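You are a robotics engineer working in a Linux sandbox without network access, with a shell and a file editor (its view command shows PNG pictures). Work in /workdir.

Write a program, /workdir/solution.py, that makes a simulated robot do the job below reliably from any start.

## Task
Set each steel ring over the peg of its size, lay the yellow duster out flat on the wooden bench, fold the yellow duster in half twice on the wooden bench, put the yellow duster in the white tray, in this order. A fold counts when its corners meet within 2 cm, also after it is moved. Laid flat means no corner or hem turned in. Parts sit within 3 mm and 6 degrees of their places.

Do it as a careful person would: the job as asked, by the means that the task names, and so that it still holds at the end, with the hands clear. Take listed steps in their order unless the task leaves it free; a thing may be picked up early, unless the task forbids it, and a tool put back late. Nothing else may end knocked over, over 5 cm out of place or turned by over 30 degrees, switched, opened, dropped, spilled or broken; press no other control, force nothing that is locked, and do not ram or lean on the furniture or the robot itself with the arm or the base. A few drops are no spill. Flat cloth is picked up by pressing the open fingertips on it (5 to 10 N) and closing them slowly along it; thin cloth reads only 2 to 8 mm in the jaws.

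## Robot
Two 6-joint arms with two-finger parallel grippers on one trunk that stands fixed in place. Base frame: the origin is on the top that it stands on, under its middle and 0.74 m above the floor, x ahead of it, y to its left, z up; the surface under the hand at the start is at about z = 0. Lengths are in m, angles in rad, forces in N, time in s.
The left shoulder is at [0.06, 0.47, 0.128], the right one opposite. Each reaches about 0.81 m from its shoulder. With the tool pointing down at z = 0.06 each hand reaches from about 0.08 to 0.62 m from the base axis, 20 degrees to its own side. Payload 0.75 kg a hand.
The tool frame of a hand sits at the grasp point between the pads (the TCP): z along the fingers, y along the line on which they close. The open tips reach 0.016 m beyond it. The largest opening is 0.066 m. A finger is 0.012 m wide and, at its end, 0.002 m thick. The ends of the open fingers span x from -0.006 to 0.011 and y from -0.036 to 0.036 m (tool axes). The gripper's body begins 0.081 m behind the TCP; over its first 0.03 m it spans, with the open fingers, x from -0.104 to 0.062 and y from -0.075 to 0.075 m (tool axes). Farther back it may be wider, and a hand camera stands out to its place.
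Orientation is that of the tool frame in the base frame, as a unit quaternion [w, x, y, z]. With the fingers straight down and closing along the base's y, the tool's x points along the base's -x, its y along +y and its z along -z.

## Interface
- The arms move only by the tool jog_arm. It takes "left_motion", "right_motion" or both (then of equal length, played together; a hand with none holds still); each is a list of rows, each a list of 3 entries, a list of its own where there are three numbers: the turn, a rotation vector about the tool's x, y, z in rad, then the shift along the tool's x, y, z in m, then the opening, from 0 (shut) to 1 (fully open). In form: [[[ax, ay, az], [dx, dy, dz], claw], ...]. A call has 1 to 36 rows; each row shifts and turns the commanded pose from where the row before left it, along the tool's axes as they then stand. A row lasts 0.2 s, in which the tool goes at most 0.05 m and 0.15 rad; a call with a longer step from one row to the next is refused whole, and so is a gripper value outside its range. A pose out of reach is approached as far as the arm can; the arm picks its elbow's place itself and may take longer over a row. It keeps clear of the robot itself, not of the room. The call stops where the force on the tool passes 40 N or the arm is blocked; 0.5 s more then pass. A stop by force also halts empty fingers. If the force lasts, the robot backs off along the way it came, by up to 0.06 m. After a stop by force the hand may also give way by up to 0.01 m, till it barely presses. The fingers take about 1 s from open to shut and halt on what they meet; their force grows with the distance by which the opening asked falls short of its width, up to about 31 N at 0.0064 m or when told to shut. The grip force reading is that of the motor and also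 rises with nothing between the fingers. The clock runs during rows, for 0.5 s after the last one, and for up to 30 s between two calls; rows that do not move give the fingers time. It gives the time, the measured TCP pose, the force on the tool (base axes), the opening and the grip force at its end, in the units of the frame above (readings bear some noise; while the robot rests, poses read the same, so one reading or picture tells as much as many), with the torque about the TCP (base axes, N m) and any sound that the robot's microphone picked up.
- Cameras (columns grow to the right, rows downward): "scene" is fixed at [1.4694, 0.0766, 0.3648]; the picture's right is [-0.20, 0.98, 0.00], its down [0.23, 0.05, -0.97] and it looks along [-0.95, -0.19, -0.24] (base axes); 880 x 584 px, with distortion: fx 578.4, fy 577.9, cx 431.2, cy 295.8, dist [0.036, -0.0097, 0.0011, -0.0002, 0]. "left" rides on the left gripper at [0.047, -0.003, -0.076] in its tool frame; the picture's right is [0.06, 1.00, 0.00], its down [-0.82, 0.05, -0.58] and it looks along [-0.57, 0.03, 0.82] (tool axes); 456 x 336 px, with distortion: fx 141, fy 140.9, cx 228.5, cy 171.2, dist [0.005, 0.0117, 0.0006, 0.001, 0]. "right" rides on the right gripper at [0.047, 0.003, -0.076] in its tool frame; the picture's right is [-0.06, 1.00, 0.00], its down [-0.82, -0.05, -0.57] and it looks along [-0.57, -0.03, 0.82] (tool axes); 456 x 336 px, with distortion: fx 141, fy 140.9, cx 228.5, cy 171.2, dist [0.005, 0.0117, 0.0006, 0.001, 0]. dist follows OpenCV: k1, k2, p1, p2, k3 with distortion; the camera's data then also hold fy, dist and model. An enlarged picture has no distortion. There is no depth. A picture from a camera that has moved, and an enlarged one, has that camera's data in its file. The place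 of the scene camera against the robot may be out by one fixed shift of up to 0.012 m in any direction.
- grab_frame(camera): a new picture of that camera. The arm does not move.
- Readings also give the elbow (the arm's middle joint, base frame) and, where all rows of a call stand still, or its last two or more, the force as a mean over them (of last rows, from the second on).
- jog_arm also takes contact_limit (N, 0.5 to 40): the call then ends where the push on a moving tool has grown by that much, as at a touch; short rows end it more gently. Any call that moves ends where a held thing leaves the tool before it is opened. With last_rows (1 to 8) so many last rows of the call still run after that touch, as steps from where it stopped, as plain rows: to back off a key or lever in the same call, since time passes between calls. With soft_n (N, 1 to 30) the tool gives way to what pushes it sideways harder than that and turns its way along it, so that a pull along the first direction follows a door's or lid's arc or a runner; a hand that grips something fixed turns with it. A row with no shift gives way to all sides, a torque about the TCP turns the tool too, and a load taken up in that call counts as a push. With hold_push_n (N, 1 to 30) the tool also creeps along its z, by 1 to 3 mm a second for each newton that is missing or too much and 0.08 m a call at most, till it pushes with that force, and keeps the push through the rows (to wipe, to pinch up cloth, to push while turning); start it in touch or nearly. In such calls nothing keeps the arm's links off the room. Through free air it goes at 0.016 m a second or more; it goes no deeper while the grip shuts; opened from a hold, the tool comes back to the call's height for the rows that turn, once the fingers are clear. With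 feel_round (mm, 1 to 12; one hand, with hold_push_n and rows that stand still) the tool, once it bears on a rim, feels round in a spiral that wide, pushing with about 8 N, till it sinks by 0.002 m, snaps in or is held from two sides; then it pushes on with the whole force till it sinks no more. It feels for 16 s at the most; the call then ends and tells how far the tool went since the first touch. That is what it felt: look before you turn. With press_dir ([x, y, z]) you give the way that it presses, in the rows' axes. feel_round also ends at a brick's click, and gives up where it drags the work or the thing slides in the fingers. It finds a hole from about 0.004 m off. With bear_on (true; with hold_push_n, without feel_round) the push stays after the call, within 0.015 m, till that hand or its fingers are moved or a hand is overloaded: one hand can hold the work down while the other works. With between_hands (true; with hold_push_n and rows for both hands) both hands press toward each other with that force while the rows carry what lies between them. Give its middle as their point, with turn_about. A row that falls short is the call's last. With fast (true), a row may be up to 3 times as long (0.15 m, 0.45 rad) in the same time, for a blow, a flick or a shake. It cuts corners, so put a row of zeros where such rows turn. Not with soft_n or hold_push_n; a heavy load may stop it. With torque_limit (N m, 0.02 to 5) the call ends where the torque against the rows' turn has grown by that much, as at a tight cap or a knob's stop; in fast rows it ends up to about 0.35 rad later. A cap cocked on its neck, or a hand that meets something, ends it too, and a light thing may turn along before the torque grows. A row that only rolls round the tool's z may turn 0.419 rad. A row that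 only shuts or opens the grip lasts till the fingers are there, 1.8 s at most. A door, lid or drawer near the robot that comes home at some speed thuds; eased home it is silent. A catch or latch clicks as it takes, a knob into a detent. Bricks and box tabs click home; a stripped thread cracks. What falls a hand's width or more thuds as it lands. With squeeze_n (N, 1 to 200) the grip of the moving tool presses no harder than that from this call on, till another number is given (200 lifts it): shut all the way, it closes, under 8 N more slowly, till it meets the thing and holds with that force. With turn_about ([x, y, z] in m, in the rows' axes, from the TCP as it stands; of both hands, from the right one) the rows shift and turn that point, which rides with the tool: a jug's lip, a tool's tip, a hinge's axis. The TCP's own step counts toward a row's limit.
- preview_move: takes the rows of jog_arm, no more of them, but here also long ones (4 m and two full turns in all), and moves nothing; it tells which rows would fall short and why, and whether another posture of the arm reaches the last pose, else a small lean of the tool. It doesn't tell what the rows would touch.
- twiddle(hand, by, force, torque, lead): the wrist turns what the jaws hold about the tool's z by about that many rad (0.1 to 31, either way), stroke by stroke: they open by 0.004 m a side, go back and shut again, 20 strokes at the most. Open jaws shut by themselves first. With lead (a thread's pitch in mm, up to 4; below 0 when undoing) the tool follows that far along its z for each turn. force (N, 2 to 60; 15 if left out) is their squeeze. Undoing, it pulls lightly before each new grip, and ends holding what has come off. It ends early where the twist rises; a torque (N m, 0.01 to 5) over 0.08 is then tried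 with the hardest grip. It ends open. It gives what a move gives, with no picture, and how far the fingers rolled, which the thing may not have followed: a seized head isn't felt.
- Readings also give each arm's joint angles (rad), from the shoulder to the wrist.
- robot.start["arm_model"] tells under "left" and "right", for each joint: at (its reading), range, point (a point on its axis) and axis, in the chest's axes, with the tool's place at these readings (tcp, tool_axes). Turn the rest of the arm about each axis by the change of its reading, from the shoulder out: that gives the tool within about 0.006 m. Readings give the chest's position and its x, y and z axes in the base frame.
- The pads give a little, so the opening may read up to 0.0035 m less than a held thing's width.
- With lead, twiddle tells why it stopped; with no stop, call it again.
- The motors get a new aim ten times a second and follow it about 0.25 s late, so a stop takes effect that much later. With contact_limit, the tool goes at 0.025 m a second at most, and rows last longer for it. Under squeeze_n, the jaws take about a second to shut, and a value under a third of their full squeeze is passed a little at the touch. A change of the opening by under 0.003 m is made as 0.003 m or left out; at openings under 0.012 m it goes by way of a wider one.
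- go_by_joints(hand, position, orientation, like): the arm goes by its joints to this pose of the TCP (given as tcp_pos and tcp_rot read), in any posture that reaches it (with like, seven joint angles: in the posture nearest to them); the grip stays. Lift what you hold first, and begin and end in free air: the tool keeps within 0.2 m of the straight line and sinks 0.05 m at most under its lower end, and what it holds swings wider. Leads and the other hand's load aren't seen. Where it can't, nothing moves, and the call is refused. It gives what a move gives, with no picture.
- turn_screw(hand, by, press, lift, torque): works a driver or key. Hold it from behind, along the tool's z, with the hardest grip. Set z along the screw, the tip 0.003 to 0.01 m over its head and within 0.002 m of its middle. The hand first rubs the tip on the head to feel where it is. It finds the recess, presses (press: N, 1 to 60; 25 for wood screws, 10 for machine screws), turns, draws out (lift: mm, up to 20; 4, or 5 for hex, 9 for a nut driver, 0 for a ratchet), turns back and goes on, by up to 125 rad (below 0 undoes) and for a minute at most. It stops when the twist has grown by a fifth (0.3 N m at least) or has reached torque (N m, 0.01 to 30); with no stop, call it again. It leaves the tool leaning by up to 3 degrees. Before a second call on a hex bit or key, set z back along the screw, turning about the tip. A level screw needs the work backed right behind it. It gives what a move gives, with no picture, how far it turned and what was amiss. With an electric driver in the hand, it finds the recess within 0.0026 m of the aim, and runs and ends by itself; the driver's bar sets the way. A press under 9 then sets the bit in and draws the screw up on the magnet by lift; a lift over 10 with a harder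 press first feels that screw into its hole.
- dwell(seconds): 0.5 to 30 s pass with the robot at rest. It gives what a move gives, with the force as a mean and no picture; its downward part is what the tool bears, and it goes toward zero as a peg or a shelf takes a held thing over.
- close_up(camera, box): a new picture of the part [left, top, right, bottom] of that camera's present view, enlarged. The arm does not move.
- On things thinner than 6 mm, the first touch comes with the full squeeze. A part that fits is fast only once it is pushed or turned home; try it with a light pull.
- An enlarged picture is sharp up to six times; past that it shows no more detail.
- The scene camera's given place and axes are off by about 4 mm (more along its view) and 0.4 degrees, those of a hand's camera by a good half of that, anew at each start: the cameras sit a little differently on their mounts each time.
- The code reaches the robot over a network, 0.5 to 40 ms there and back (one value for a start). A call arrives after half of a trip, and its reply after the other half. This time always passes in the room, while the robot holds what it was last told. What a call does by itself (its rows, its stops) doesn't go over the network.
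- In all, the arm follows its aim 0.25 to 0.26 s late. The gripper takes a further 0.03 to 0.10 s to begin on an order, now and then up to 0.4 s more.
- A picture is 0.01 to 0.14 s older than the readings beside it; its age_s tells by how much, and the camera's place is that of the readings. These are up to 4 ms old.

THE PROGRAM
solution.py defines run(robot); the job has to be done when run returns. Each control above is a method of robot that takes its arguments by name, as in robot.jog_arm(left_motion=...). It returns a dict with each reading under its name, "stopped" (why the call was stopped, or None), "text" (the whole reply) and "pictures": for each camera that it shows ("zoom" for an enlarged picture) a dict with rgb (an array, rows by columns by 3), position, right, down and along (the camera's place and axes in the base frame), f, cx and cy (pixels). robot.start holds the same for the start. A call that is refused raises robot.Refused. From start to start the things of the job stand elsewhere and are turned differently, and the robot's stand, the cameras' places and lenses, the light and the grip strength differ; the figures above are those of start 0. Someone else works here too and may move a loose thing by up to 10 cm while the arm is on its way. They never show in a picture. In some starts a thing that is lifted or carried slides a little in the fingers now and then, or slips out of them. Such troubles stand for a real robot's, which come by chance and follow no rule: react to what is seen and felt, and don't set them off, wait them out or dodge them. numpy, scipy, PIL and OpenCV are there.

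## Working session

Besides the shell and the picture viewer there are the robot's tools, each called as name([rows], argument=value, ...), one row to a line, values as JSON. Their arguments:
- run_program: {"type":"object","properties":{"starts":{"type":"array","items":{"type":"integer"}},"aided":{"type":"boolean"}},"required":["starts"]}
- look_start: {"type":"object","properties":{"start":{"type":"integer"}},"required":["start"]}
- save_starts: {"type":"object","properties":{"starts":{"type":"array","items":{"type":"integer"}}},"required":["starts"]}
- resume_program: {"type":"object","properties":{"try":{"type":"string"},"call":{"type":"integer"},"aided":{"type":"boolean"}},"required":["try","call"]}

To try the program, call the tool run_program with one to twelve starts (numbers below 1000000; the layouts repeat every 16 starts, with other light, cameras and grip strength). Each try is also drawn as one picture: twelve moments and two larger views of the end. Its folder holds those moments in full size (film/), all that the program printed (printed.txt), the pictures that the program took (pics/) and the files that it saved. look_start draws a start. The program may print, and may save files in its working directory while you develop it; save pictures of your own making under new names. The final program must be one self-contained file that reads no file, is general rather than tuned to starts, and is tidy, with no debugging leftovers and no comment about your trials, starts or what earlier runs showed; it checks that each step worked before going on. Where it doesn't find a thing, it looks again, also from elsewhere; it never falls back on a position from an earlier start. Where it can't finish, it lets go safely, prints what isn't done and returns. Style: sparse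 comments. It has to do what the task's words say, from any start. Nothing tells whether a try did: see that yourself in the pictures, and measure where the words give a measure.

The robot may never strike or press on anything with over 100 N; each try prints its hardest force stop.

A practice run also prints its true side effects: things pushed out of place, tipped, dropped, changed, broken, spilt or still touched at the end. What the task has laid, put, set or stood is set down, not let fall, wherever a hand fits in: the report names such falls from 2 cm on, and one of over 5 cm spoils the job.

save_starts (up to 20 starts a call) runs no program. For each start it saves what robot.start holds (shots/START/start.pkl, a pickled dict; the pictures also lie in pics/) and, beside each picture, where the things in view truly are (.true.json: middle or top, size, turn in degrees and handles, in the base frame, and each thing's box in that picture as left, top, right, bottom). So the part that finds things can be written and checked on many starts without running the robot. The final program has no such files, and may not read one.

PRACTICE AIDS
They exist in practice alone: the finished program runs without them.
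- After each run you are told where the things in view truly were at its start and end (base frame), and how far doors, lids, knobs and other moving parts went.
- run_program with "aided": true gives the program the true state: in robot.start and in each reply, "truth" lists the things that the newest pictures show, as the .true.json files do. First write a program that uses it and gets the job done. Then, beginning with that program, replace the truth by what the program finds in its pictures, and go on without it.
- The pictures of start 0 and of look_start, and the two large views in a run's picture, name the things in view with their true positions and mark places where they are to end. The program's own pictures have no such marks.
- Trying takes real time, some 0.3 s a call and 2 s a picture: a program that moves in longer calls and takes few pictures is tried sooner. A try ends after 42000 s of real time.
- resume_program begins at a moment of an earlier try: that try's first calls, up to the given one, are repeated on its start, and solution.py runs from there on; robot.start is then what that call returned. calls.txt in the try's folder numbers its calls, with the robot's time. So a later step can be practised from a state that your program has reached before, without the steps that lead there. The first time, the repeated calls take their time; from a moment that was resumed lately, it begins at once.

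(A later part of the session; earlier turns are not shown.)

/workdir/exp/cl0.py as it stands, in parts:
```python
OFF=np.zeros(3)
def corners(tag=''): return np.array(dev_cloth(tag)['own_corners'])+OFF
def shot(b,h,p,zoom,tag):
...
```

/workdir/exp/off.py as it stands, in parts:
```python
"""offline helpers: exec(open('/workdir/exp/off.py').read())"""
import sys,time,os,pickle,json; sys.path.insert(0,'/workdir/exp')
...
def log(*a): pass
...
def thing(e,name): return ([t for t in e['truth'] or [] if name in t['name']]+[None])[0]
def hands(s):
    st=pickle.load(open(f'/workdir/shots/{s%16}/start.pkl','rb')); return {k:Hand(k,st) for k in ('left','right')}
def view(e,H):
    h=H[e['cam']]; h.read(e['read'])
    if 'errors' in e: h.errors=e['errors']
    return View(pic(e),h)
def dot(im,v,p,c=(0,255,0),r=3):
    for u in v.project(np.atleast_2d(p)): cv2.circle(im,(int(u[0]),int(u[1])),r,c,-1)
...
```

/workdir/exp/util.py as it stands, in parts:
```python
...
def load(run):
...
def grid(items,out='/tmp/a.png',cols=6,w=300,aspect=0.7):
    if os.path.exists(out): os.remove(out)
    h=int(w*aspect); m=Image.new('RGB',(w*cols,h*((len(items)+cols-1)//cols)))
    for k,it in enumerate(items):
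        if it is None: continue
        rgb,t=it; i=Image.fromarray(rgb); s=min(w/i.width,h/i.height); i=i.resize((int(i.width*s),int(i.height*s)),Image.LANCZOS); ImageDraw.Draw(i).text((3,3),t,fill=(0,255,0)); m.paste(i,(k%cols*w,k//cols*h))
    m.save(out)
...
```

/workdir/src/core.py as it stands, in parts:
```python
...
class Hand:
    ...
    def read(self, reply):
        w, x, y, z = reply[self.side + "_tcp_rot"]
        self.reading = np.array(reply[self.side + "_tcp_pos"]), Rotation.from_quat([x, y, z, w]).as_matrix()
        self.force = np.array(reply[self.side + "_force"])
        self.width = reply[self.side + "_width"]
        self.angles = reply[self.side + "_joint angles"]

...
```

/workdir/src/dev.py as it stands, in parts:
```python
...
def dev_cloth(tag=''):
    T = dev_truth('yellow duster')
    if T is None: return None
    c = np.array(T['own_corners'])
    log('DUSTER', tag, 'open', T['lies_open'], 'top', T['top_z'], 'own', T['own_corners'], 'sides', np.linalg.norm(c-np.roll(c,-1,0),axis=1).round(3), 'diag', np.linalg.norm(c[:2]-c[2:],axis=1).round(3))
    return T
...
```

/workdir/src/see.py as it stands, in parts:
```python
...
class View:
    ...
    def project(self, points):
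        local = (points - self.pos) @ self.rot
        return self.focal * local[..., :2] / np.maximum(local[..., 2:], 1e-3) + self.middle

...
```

View /tmp/a.png

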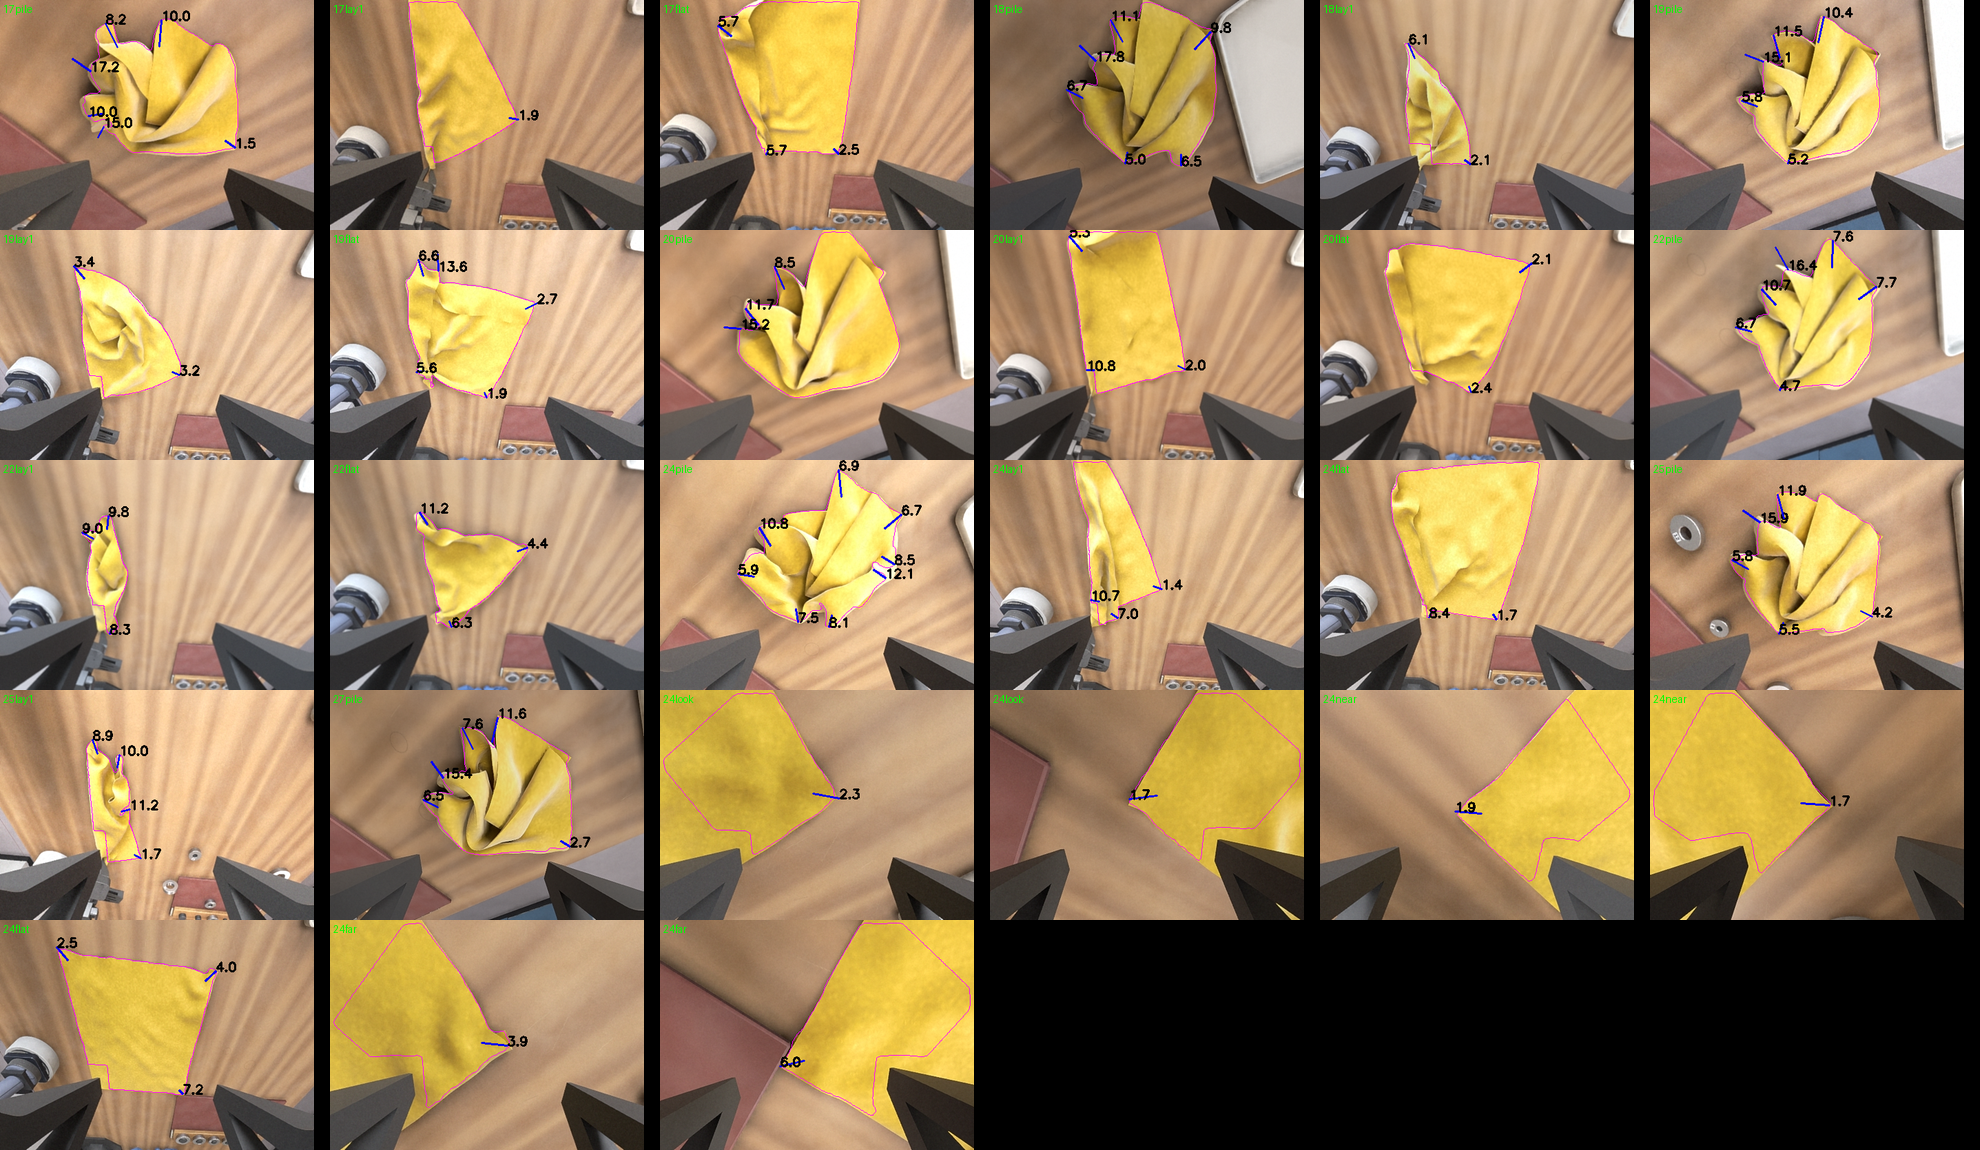

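```bash
cd /workdir && python3 - <<'E'
exec(open('/workdir/exp/off.py').read())
items=[]
for s in (17,18,19,20,21,22,24,25,27):
    H=hands(s)
    for e in load(f'010_start{s}'):
        if e['tag']=='pile' and e['cam']!='scene':
            v=view(e,H); T=thing(e,'yellow duster'); im=v.rgb.copy()
            off=np.zeros(3)
            for l in open(f'runs/010_start{s}/log.txt'):
                if l.startswith('OFF'): off[:]=[float(x) for x in l.split('[')[1].split(']')[0].split()]
            for i,k in enumerate(T['own_corners']):
                dot(im,v,np.array(k)+off,(255,0,0),4); u=v.project(np.array(k)+off).astype(int); cv2.putText(im,f'{i}:{k[2]*1000:.0f}',tuple(map(int,u)),0,.5,(0,0,255),2)
            items.append((im,str(s)+' top %.3f'%T['top_z']))
grid(items,cols=3,w=560)
E
grep -h "PINCH q" runs/010_start*/log.txt
```

```text
PINCH q across left o 36 tipz 3.5 w 0.0 0.0 FAIL
PINCH q across left o 47 tipz 3.4 w 0.0 0.0 FAIL
PINCH q across left o 58 tipz 3.3 w 0.0 0.0 FAIL
PINCH q across left o 44 tipz 0.8 w 2.1 1.9 OK
PINCH q across left o 54 tipz -0.0 w 2.5 2.2 OK
PINCH q across left o 66 tipz -0.6 w 9.8 9.5 OK
PINCH q across left o 36 tipz 2.3 w 1.4 1.4 OK
PINCH q across left o 44 tipz 1.2 w 3.6 2.4 OK
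PINCH q across left o 54 tipz 1.2 w 1.8 1.8 OK
PINCH q across left o 36 tipz 1.4 w 2.0 2.0 OK
PINCH q across left o 44 tipz 2.9 w 1.8 1.8 OK
PINCH q across left o 54 tipz 8.7 w 3.2 3.0 OK
PINCH q across left o 66 tipz -8.6 w 2.3 2.3 OK
```

View /tmp/a.png

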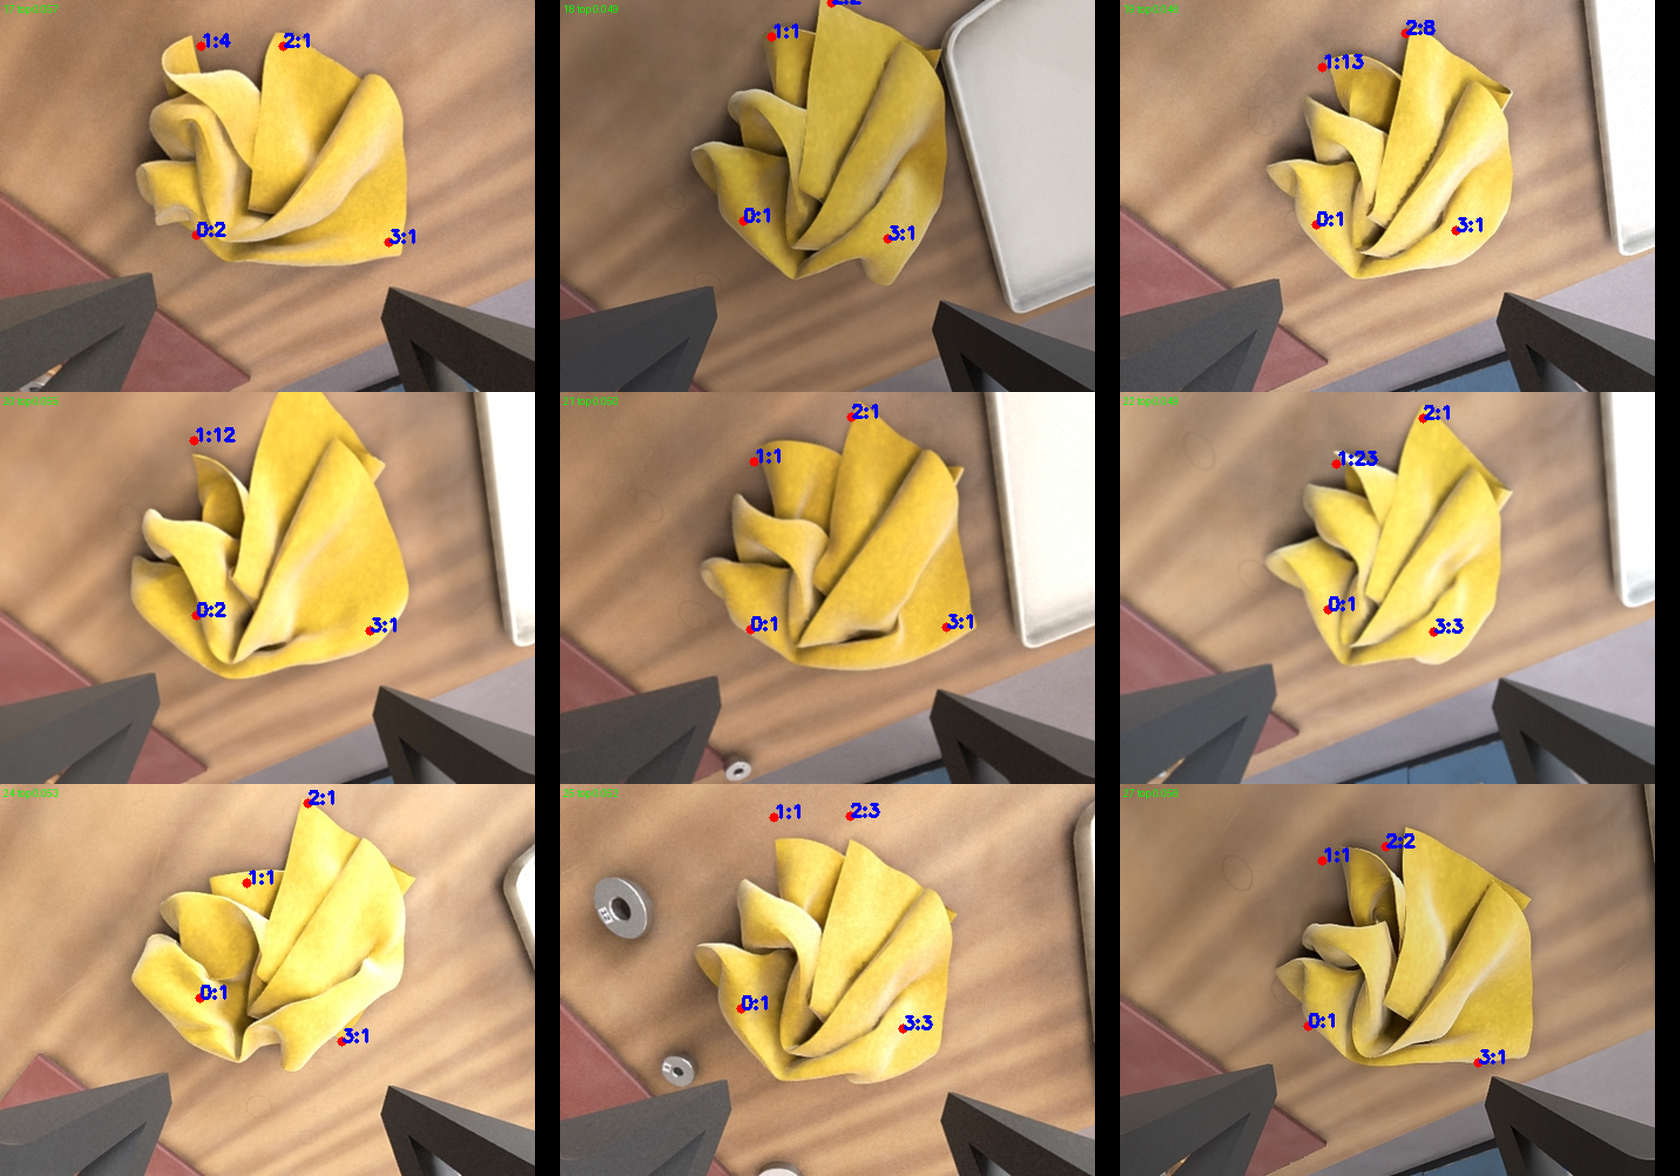

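```bash
cd /workdir && for s in 17 19 20 24; do echo == $s; grep -E "^DUSTER (hang1|drag1|both|lay1|flat )|^D |^W |PINCH [ab]" runs/010_start$s/log.txt | cut -c1-175; done; python3 exp/util.py 4 480 '^(a|b)#' runs/010_start17 runs/010_start19 runs/010_start20 runs/010_start24 runs/010_start18 runs/010_start22
```

```text
== 17
DUSTER hang1 open 0.09 top 0.412 own [[0.298, -0.027, 0.032], [0.205, -0.071, 0.183], [0.277, -0.011, 0.383], [0.246, -0.069, 0.158]] sides [0.183 0.221 0.234 0.143] diag [0.3
DUSTER drag1 open 0.44 top 0.047 own [[0.29, -0.027, 0.001], [0.211, 0.114, 0.001], [0.225, 0.33, 0.038], [0.236, 0.059, 0.001]] sides [0.162 0.22  0.274 0.102] diag [0.365 0.
PINCH a across right o 44 tipz 1.9 w 1.9 1.9 OK
D 0.32981688472977905
DUSTER both open 0.23 top 0.285 own [[0.423, -0.077, 0.271], [0.43, 0.09, 0.105], [0.414, 0.303, 0.271], [0.416, 0.106, 0.069]] sides [0.236 0.271 0.282 0.273] diag [0.38  0.0
DUSTER lay1 open 0.52 top 0.031 own [[0.14, -0.083, 0.022], [0.32, 0.077, 0.001], [0.178, 0.317, 0.001], [0.359, 0.09, 0.001]] sides [0.242 0.279 0.29  0.28 ] diag [0.402 0.04
PINCH b across left o 44 tipz 0.2 w 0.0 0.0 FAIL
PINCH b across left o 55 tipz 0.4 w 1.6 1.6 OK
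W 0.2114651587475173
DUSTER flat hang open 0.17 top 0.307 own [[0.39, -0.05, 0.279], [0.448, -0.032, 0.079], [0.431, 0.22, 0.078], [0.411, 0.183, 0.262]] sides [0.209 0.253 0.189 0.235] diag [0.33
DUSTER flat held open 0.66 top 0.031 own [[0.16, -0.057, 0.031], [0.37, -0.058, 0.002], [0.381, 0.237, 0.01], [0.207, 0.196, 0.012]] sides [0.212 0.295 0.179 0.258] diag [0.36
DUSTER flat open 0.7 top 0.026 own [[0.174, -0.059, 0.001], [0.365, -0.031, 0.001], [0.355, 0.264, 0.001], [0.189, 0.215, 0.018]] sides [0.193 0.295 0.174 0.275] diag [0.37  0
W 0.20972880050174494
== 19
DUSTER hang1 open 0.13 top 0.419 own [[0.208, -0.074, 0.158], [0.254, -0.007, 0.365], [0.259, -0.004, 0.387], [0.328, -0.027, 0.212]] sides [0.222 0.023 0.19  0.14 ] diag [0.2
DUSTER drag1 open 0.35 top 0.07 own [[0.183, -0.082, 0.007], [0.238, 0.189, 0.001], [0.215, 0.202, 0.059], [0.284, 0.017, 0.01]] sides [0.277 0.064 0.203 0.141] diag [0.29  0.
PINCH a across right o 66 tipz 3.0 w 2.2 2.2 OK
D 0.24168531915209635
DUSTER both open 0.19 top 0.3 own [[0.409, -0.085, 0.273], [0.388, 0.193, 0.235], [0.401, 0.216, 0.29], [0.409, 0.05, 0.086]] sides [0.281 0.061 0.263 0.231] diag [0.302 0.208
DUSTER lay1 open 0.49 top 0.036 own [[0.13, -0.093, 0.025], [0.149, 0.166, 0.001], [0.147, 0.213, 0.001], [0.353, 0.039, 0.001]] sides [0.261 0.047 0.27  0.26 ] diag [0.307 0.
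PINCH b across left o 66 tipz -0.1 w 0.0 0.0 FAIL
PINCH b across left o 66 tipz -0.2 w 0.0 0.0 FAIL
PINCH b across left o 66 tipz -0.1 w 2.0 2.0 OK
W 0.2149079731732847
DUSTER flat hang open 0.14 top 0.315 own [[0.364, -0.052, 0.276], [0.4, -0.021, 0.08], [0.4, 0.204, 0.055], [0.387, 0.165, 0.311]] sides [0.202 0.226 0.259 0.221] diag [0.34  
DUSTER flat held open 0.57 top 0.043 own [[0.143, -0.06, 0.038], [0.341, -0.077, 0.001], [0.378, 0.132, 0.001], [0.167, 0.167, 0.043]] sides [0.202 0.212 0.218 0.228] diag [0.
DUSTER flat open 0.58 top 0.028 own [[0.15, -0.063, 0.003], [0.308, -0.088, 0.001], [0.376, 0.113, 0.001], [0.21, 0.19, 0.012]] sides [0.16  0.212 0.183 0.26 ] diag [0.286 0.2
W 0.19
== 20
DUSTER hang1 open 0.13 top 0.409 own [[0.318, -0.099, 0.095], [0.312, -0.068, 0.115], [0.257, -0.09, 0.296], [0.267, 0.006, 0.271]] sides [0.037 0.19  0.1   0.211] diag [0.21 
DUSTER drag1 open 0.39 top 0.054 own [[0.343, -0.069, 0.002], [0.288, -0.052, 0.001], [0.209, 0.204, 0.001], [0.248, 0.141, 0.001]] sides [0.058 0.268 0.074 0.23 ] diag [0.304
PINCH a across right o 36 tipz 2.0 w 1.7 1.7 OK
D 0.3135340621571055
DUSTER both open 0.15 top 0.287 own [[0.41, -0.064, 0.272], [0.461, 0.083, 0.045], [0.407, 0.274, 0.17], [0.451, 0.193, 0.152]] sides [0.275 0.235 0.094 0.287] diag [0.353 0.1
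DUSTER lay1 open 0.63 top 0.02 own [[0.133, -0.077, 0.016], [0.382, 0.045, 0.008], [0.259, 0.275, 0.001], [0.292, 0.16, 0.004]] sides [0.277 0.261 0.12  0.286] diag [0.374 0.1
PINCH b across left o 36 tipz 1.3 w 1.4 1.4 OK
W 0.23396921660316441
DUSTER flat hang open 0.14 top 0.309 own [[0.389, -0.052, 0.273], [0.386, 0.198, 0.272], [0.411, 0.224, 0.055], [0.421, -0.008, 0.067]] sides [0.25  0.22  0.233 0.213] diag [0
DUSTER flat held open 0.65 top 0.029 own [[0.157, -0.066, 0.024], [0.169, 0.209, 0.009], [0.392, 0.194, 0.004], [0.3, -0.081, 0.006]] sides [0.276 0.224 0.29  0.145] diag [0.3
DUSTER flat open 0.66 top 0.03 own [[0.163, -0.066, 0.001], [0.166, 0.211, 0.012], [0.378, 0.206, 0.004], [0.292, -0.071, 0.006]] sides [0.277 0.212 0.29  0.129] diag [0.347 0
W 0.20106630692644806
== 24
DUSTER hang1 open 0.09 top 0.404 own [[0.28, 0.004, 0.033], [0.224, -0.109, 0.166], [0.269, -0.014, 0.38], [0.249, -0.028, 0.155]] sides [0.183 0.238 0.226 0.13 ] diag [0.348 
DUSTER drag1 open 0.35 top 0.05 own [[0.276, -0.038, 0.001], [0.215, 0.047, 0.01], [0.227, 0.317, 0.042], [0.234, 0.057, 0.012]] sides [0.105 0.272 0.262 0.104] diag [0.361 0.
PINCH a across right o 36 tipz 3.6 w 1.6 1.6 OK
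D 0.3332332561243985
DUSTER both open 0.26 top 0.284 own [[0.403, -0.067, 0.266], [0.38, 0.047, 0.144], [0.411, 0.292, 0.272], [0.393, 0.049, 0.158]] sides [0.169 0.278 0.269 0.159] diag [0.359 0.
DUSTER lay1 open 0.39 top 0.041 own [[0.126, -0.077, 0.012], [0.288, 0.061, 0.001], [0.17, 0.303, 0.01], [0.321, 0.067, 0.002]] sides [0.213 0.269 0.28  0.243] diag [0.383 0.0
PINCH b across left o 36 tipz 1.3 w 1.2 1.2 OK
W 0.2286835551191589
DUSTER flat hang open 0.14 top 0.293 own [[0.38, -0.055, 0.269], [0.449, -0.02, 0.063], [0.418, 0.231, 0.044], [0.424, 0.202, 0.28]] sides [0.22  0.254 0.238 0.261] diag [0.36
DUSTER flat held open 0.7 top 0.023 own [[0.152, -0.06, 0.021], [0.365, -0.049, 0.006], [0.379, 0.242, 0.001], [0.19, 0.193, 0.001]] sides [0.214 0.291 0.195 0.257] diag [0.37
DUSTER flat open 0.71 top 0.026 own [[0.155, -0.067, 0.001], [0.361, -0.049, 0.006], [0.379, 0.241, 0.001], [0.194, 0.2, 0.001]] sides [0.207 0.291 0.189 0.27 ] diag [0.381 0.
W 0.20600784698026636
```

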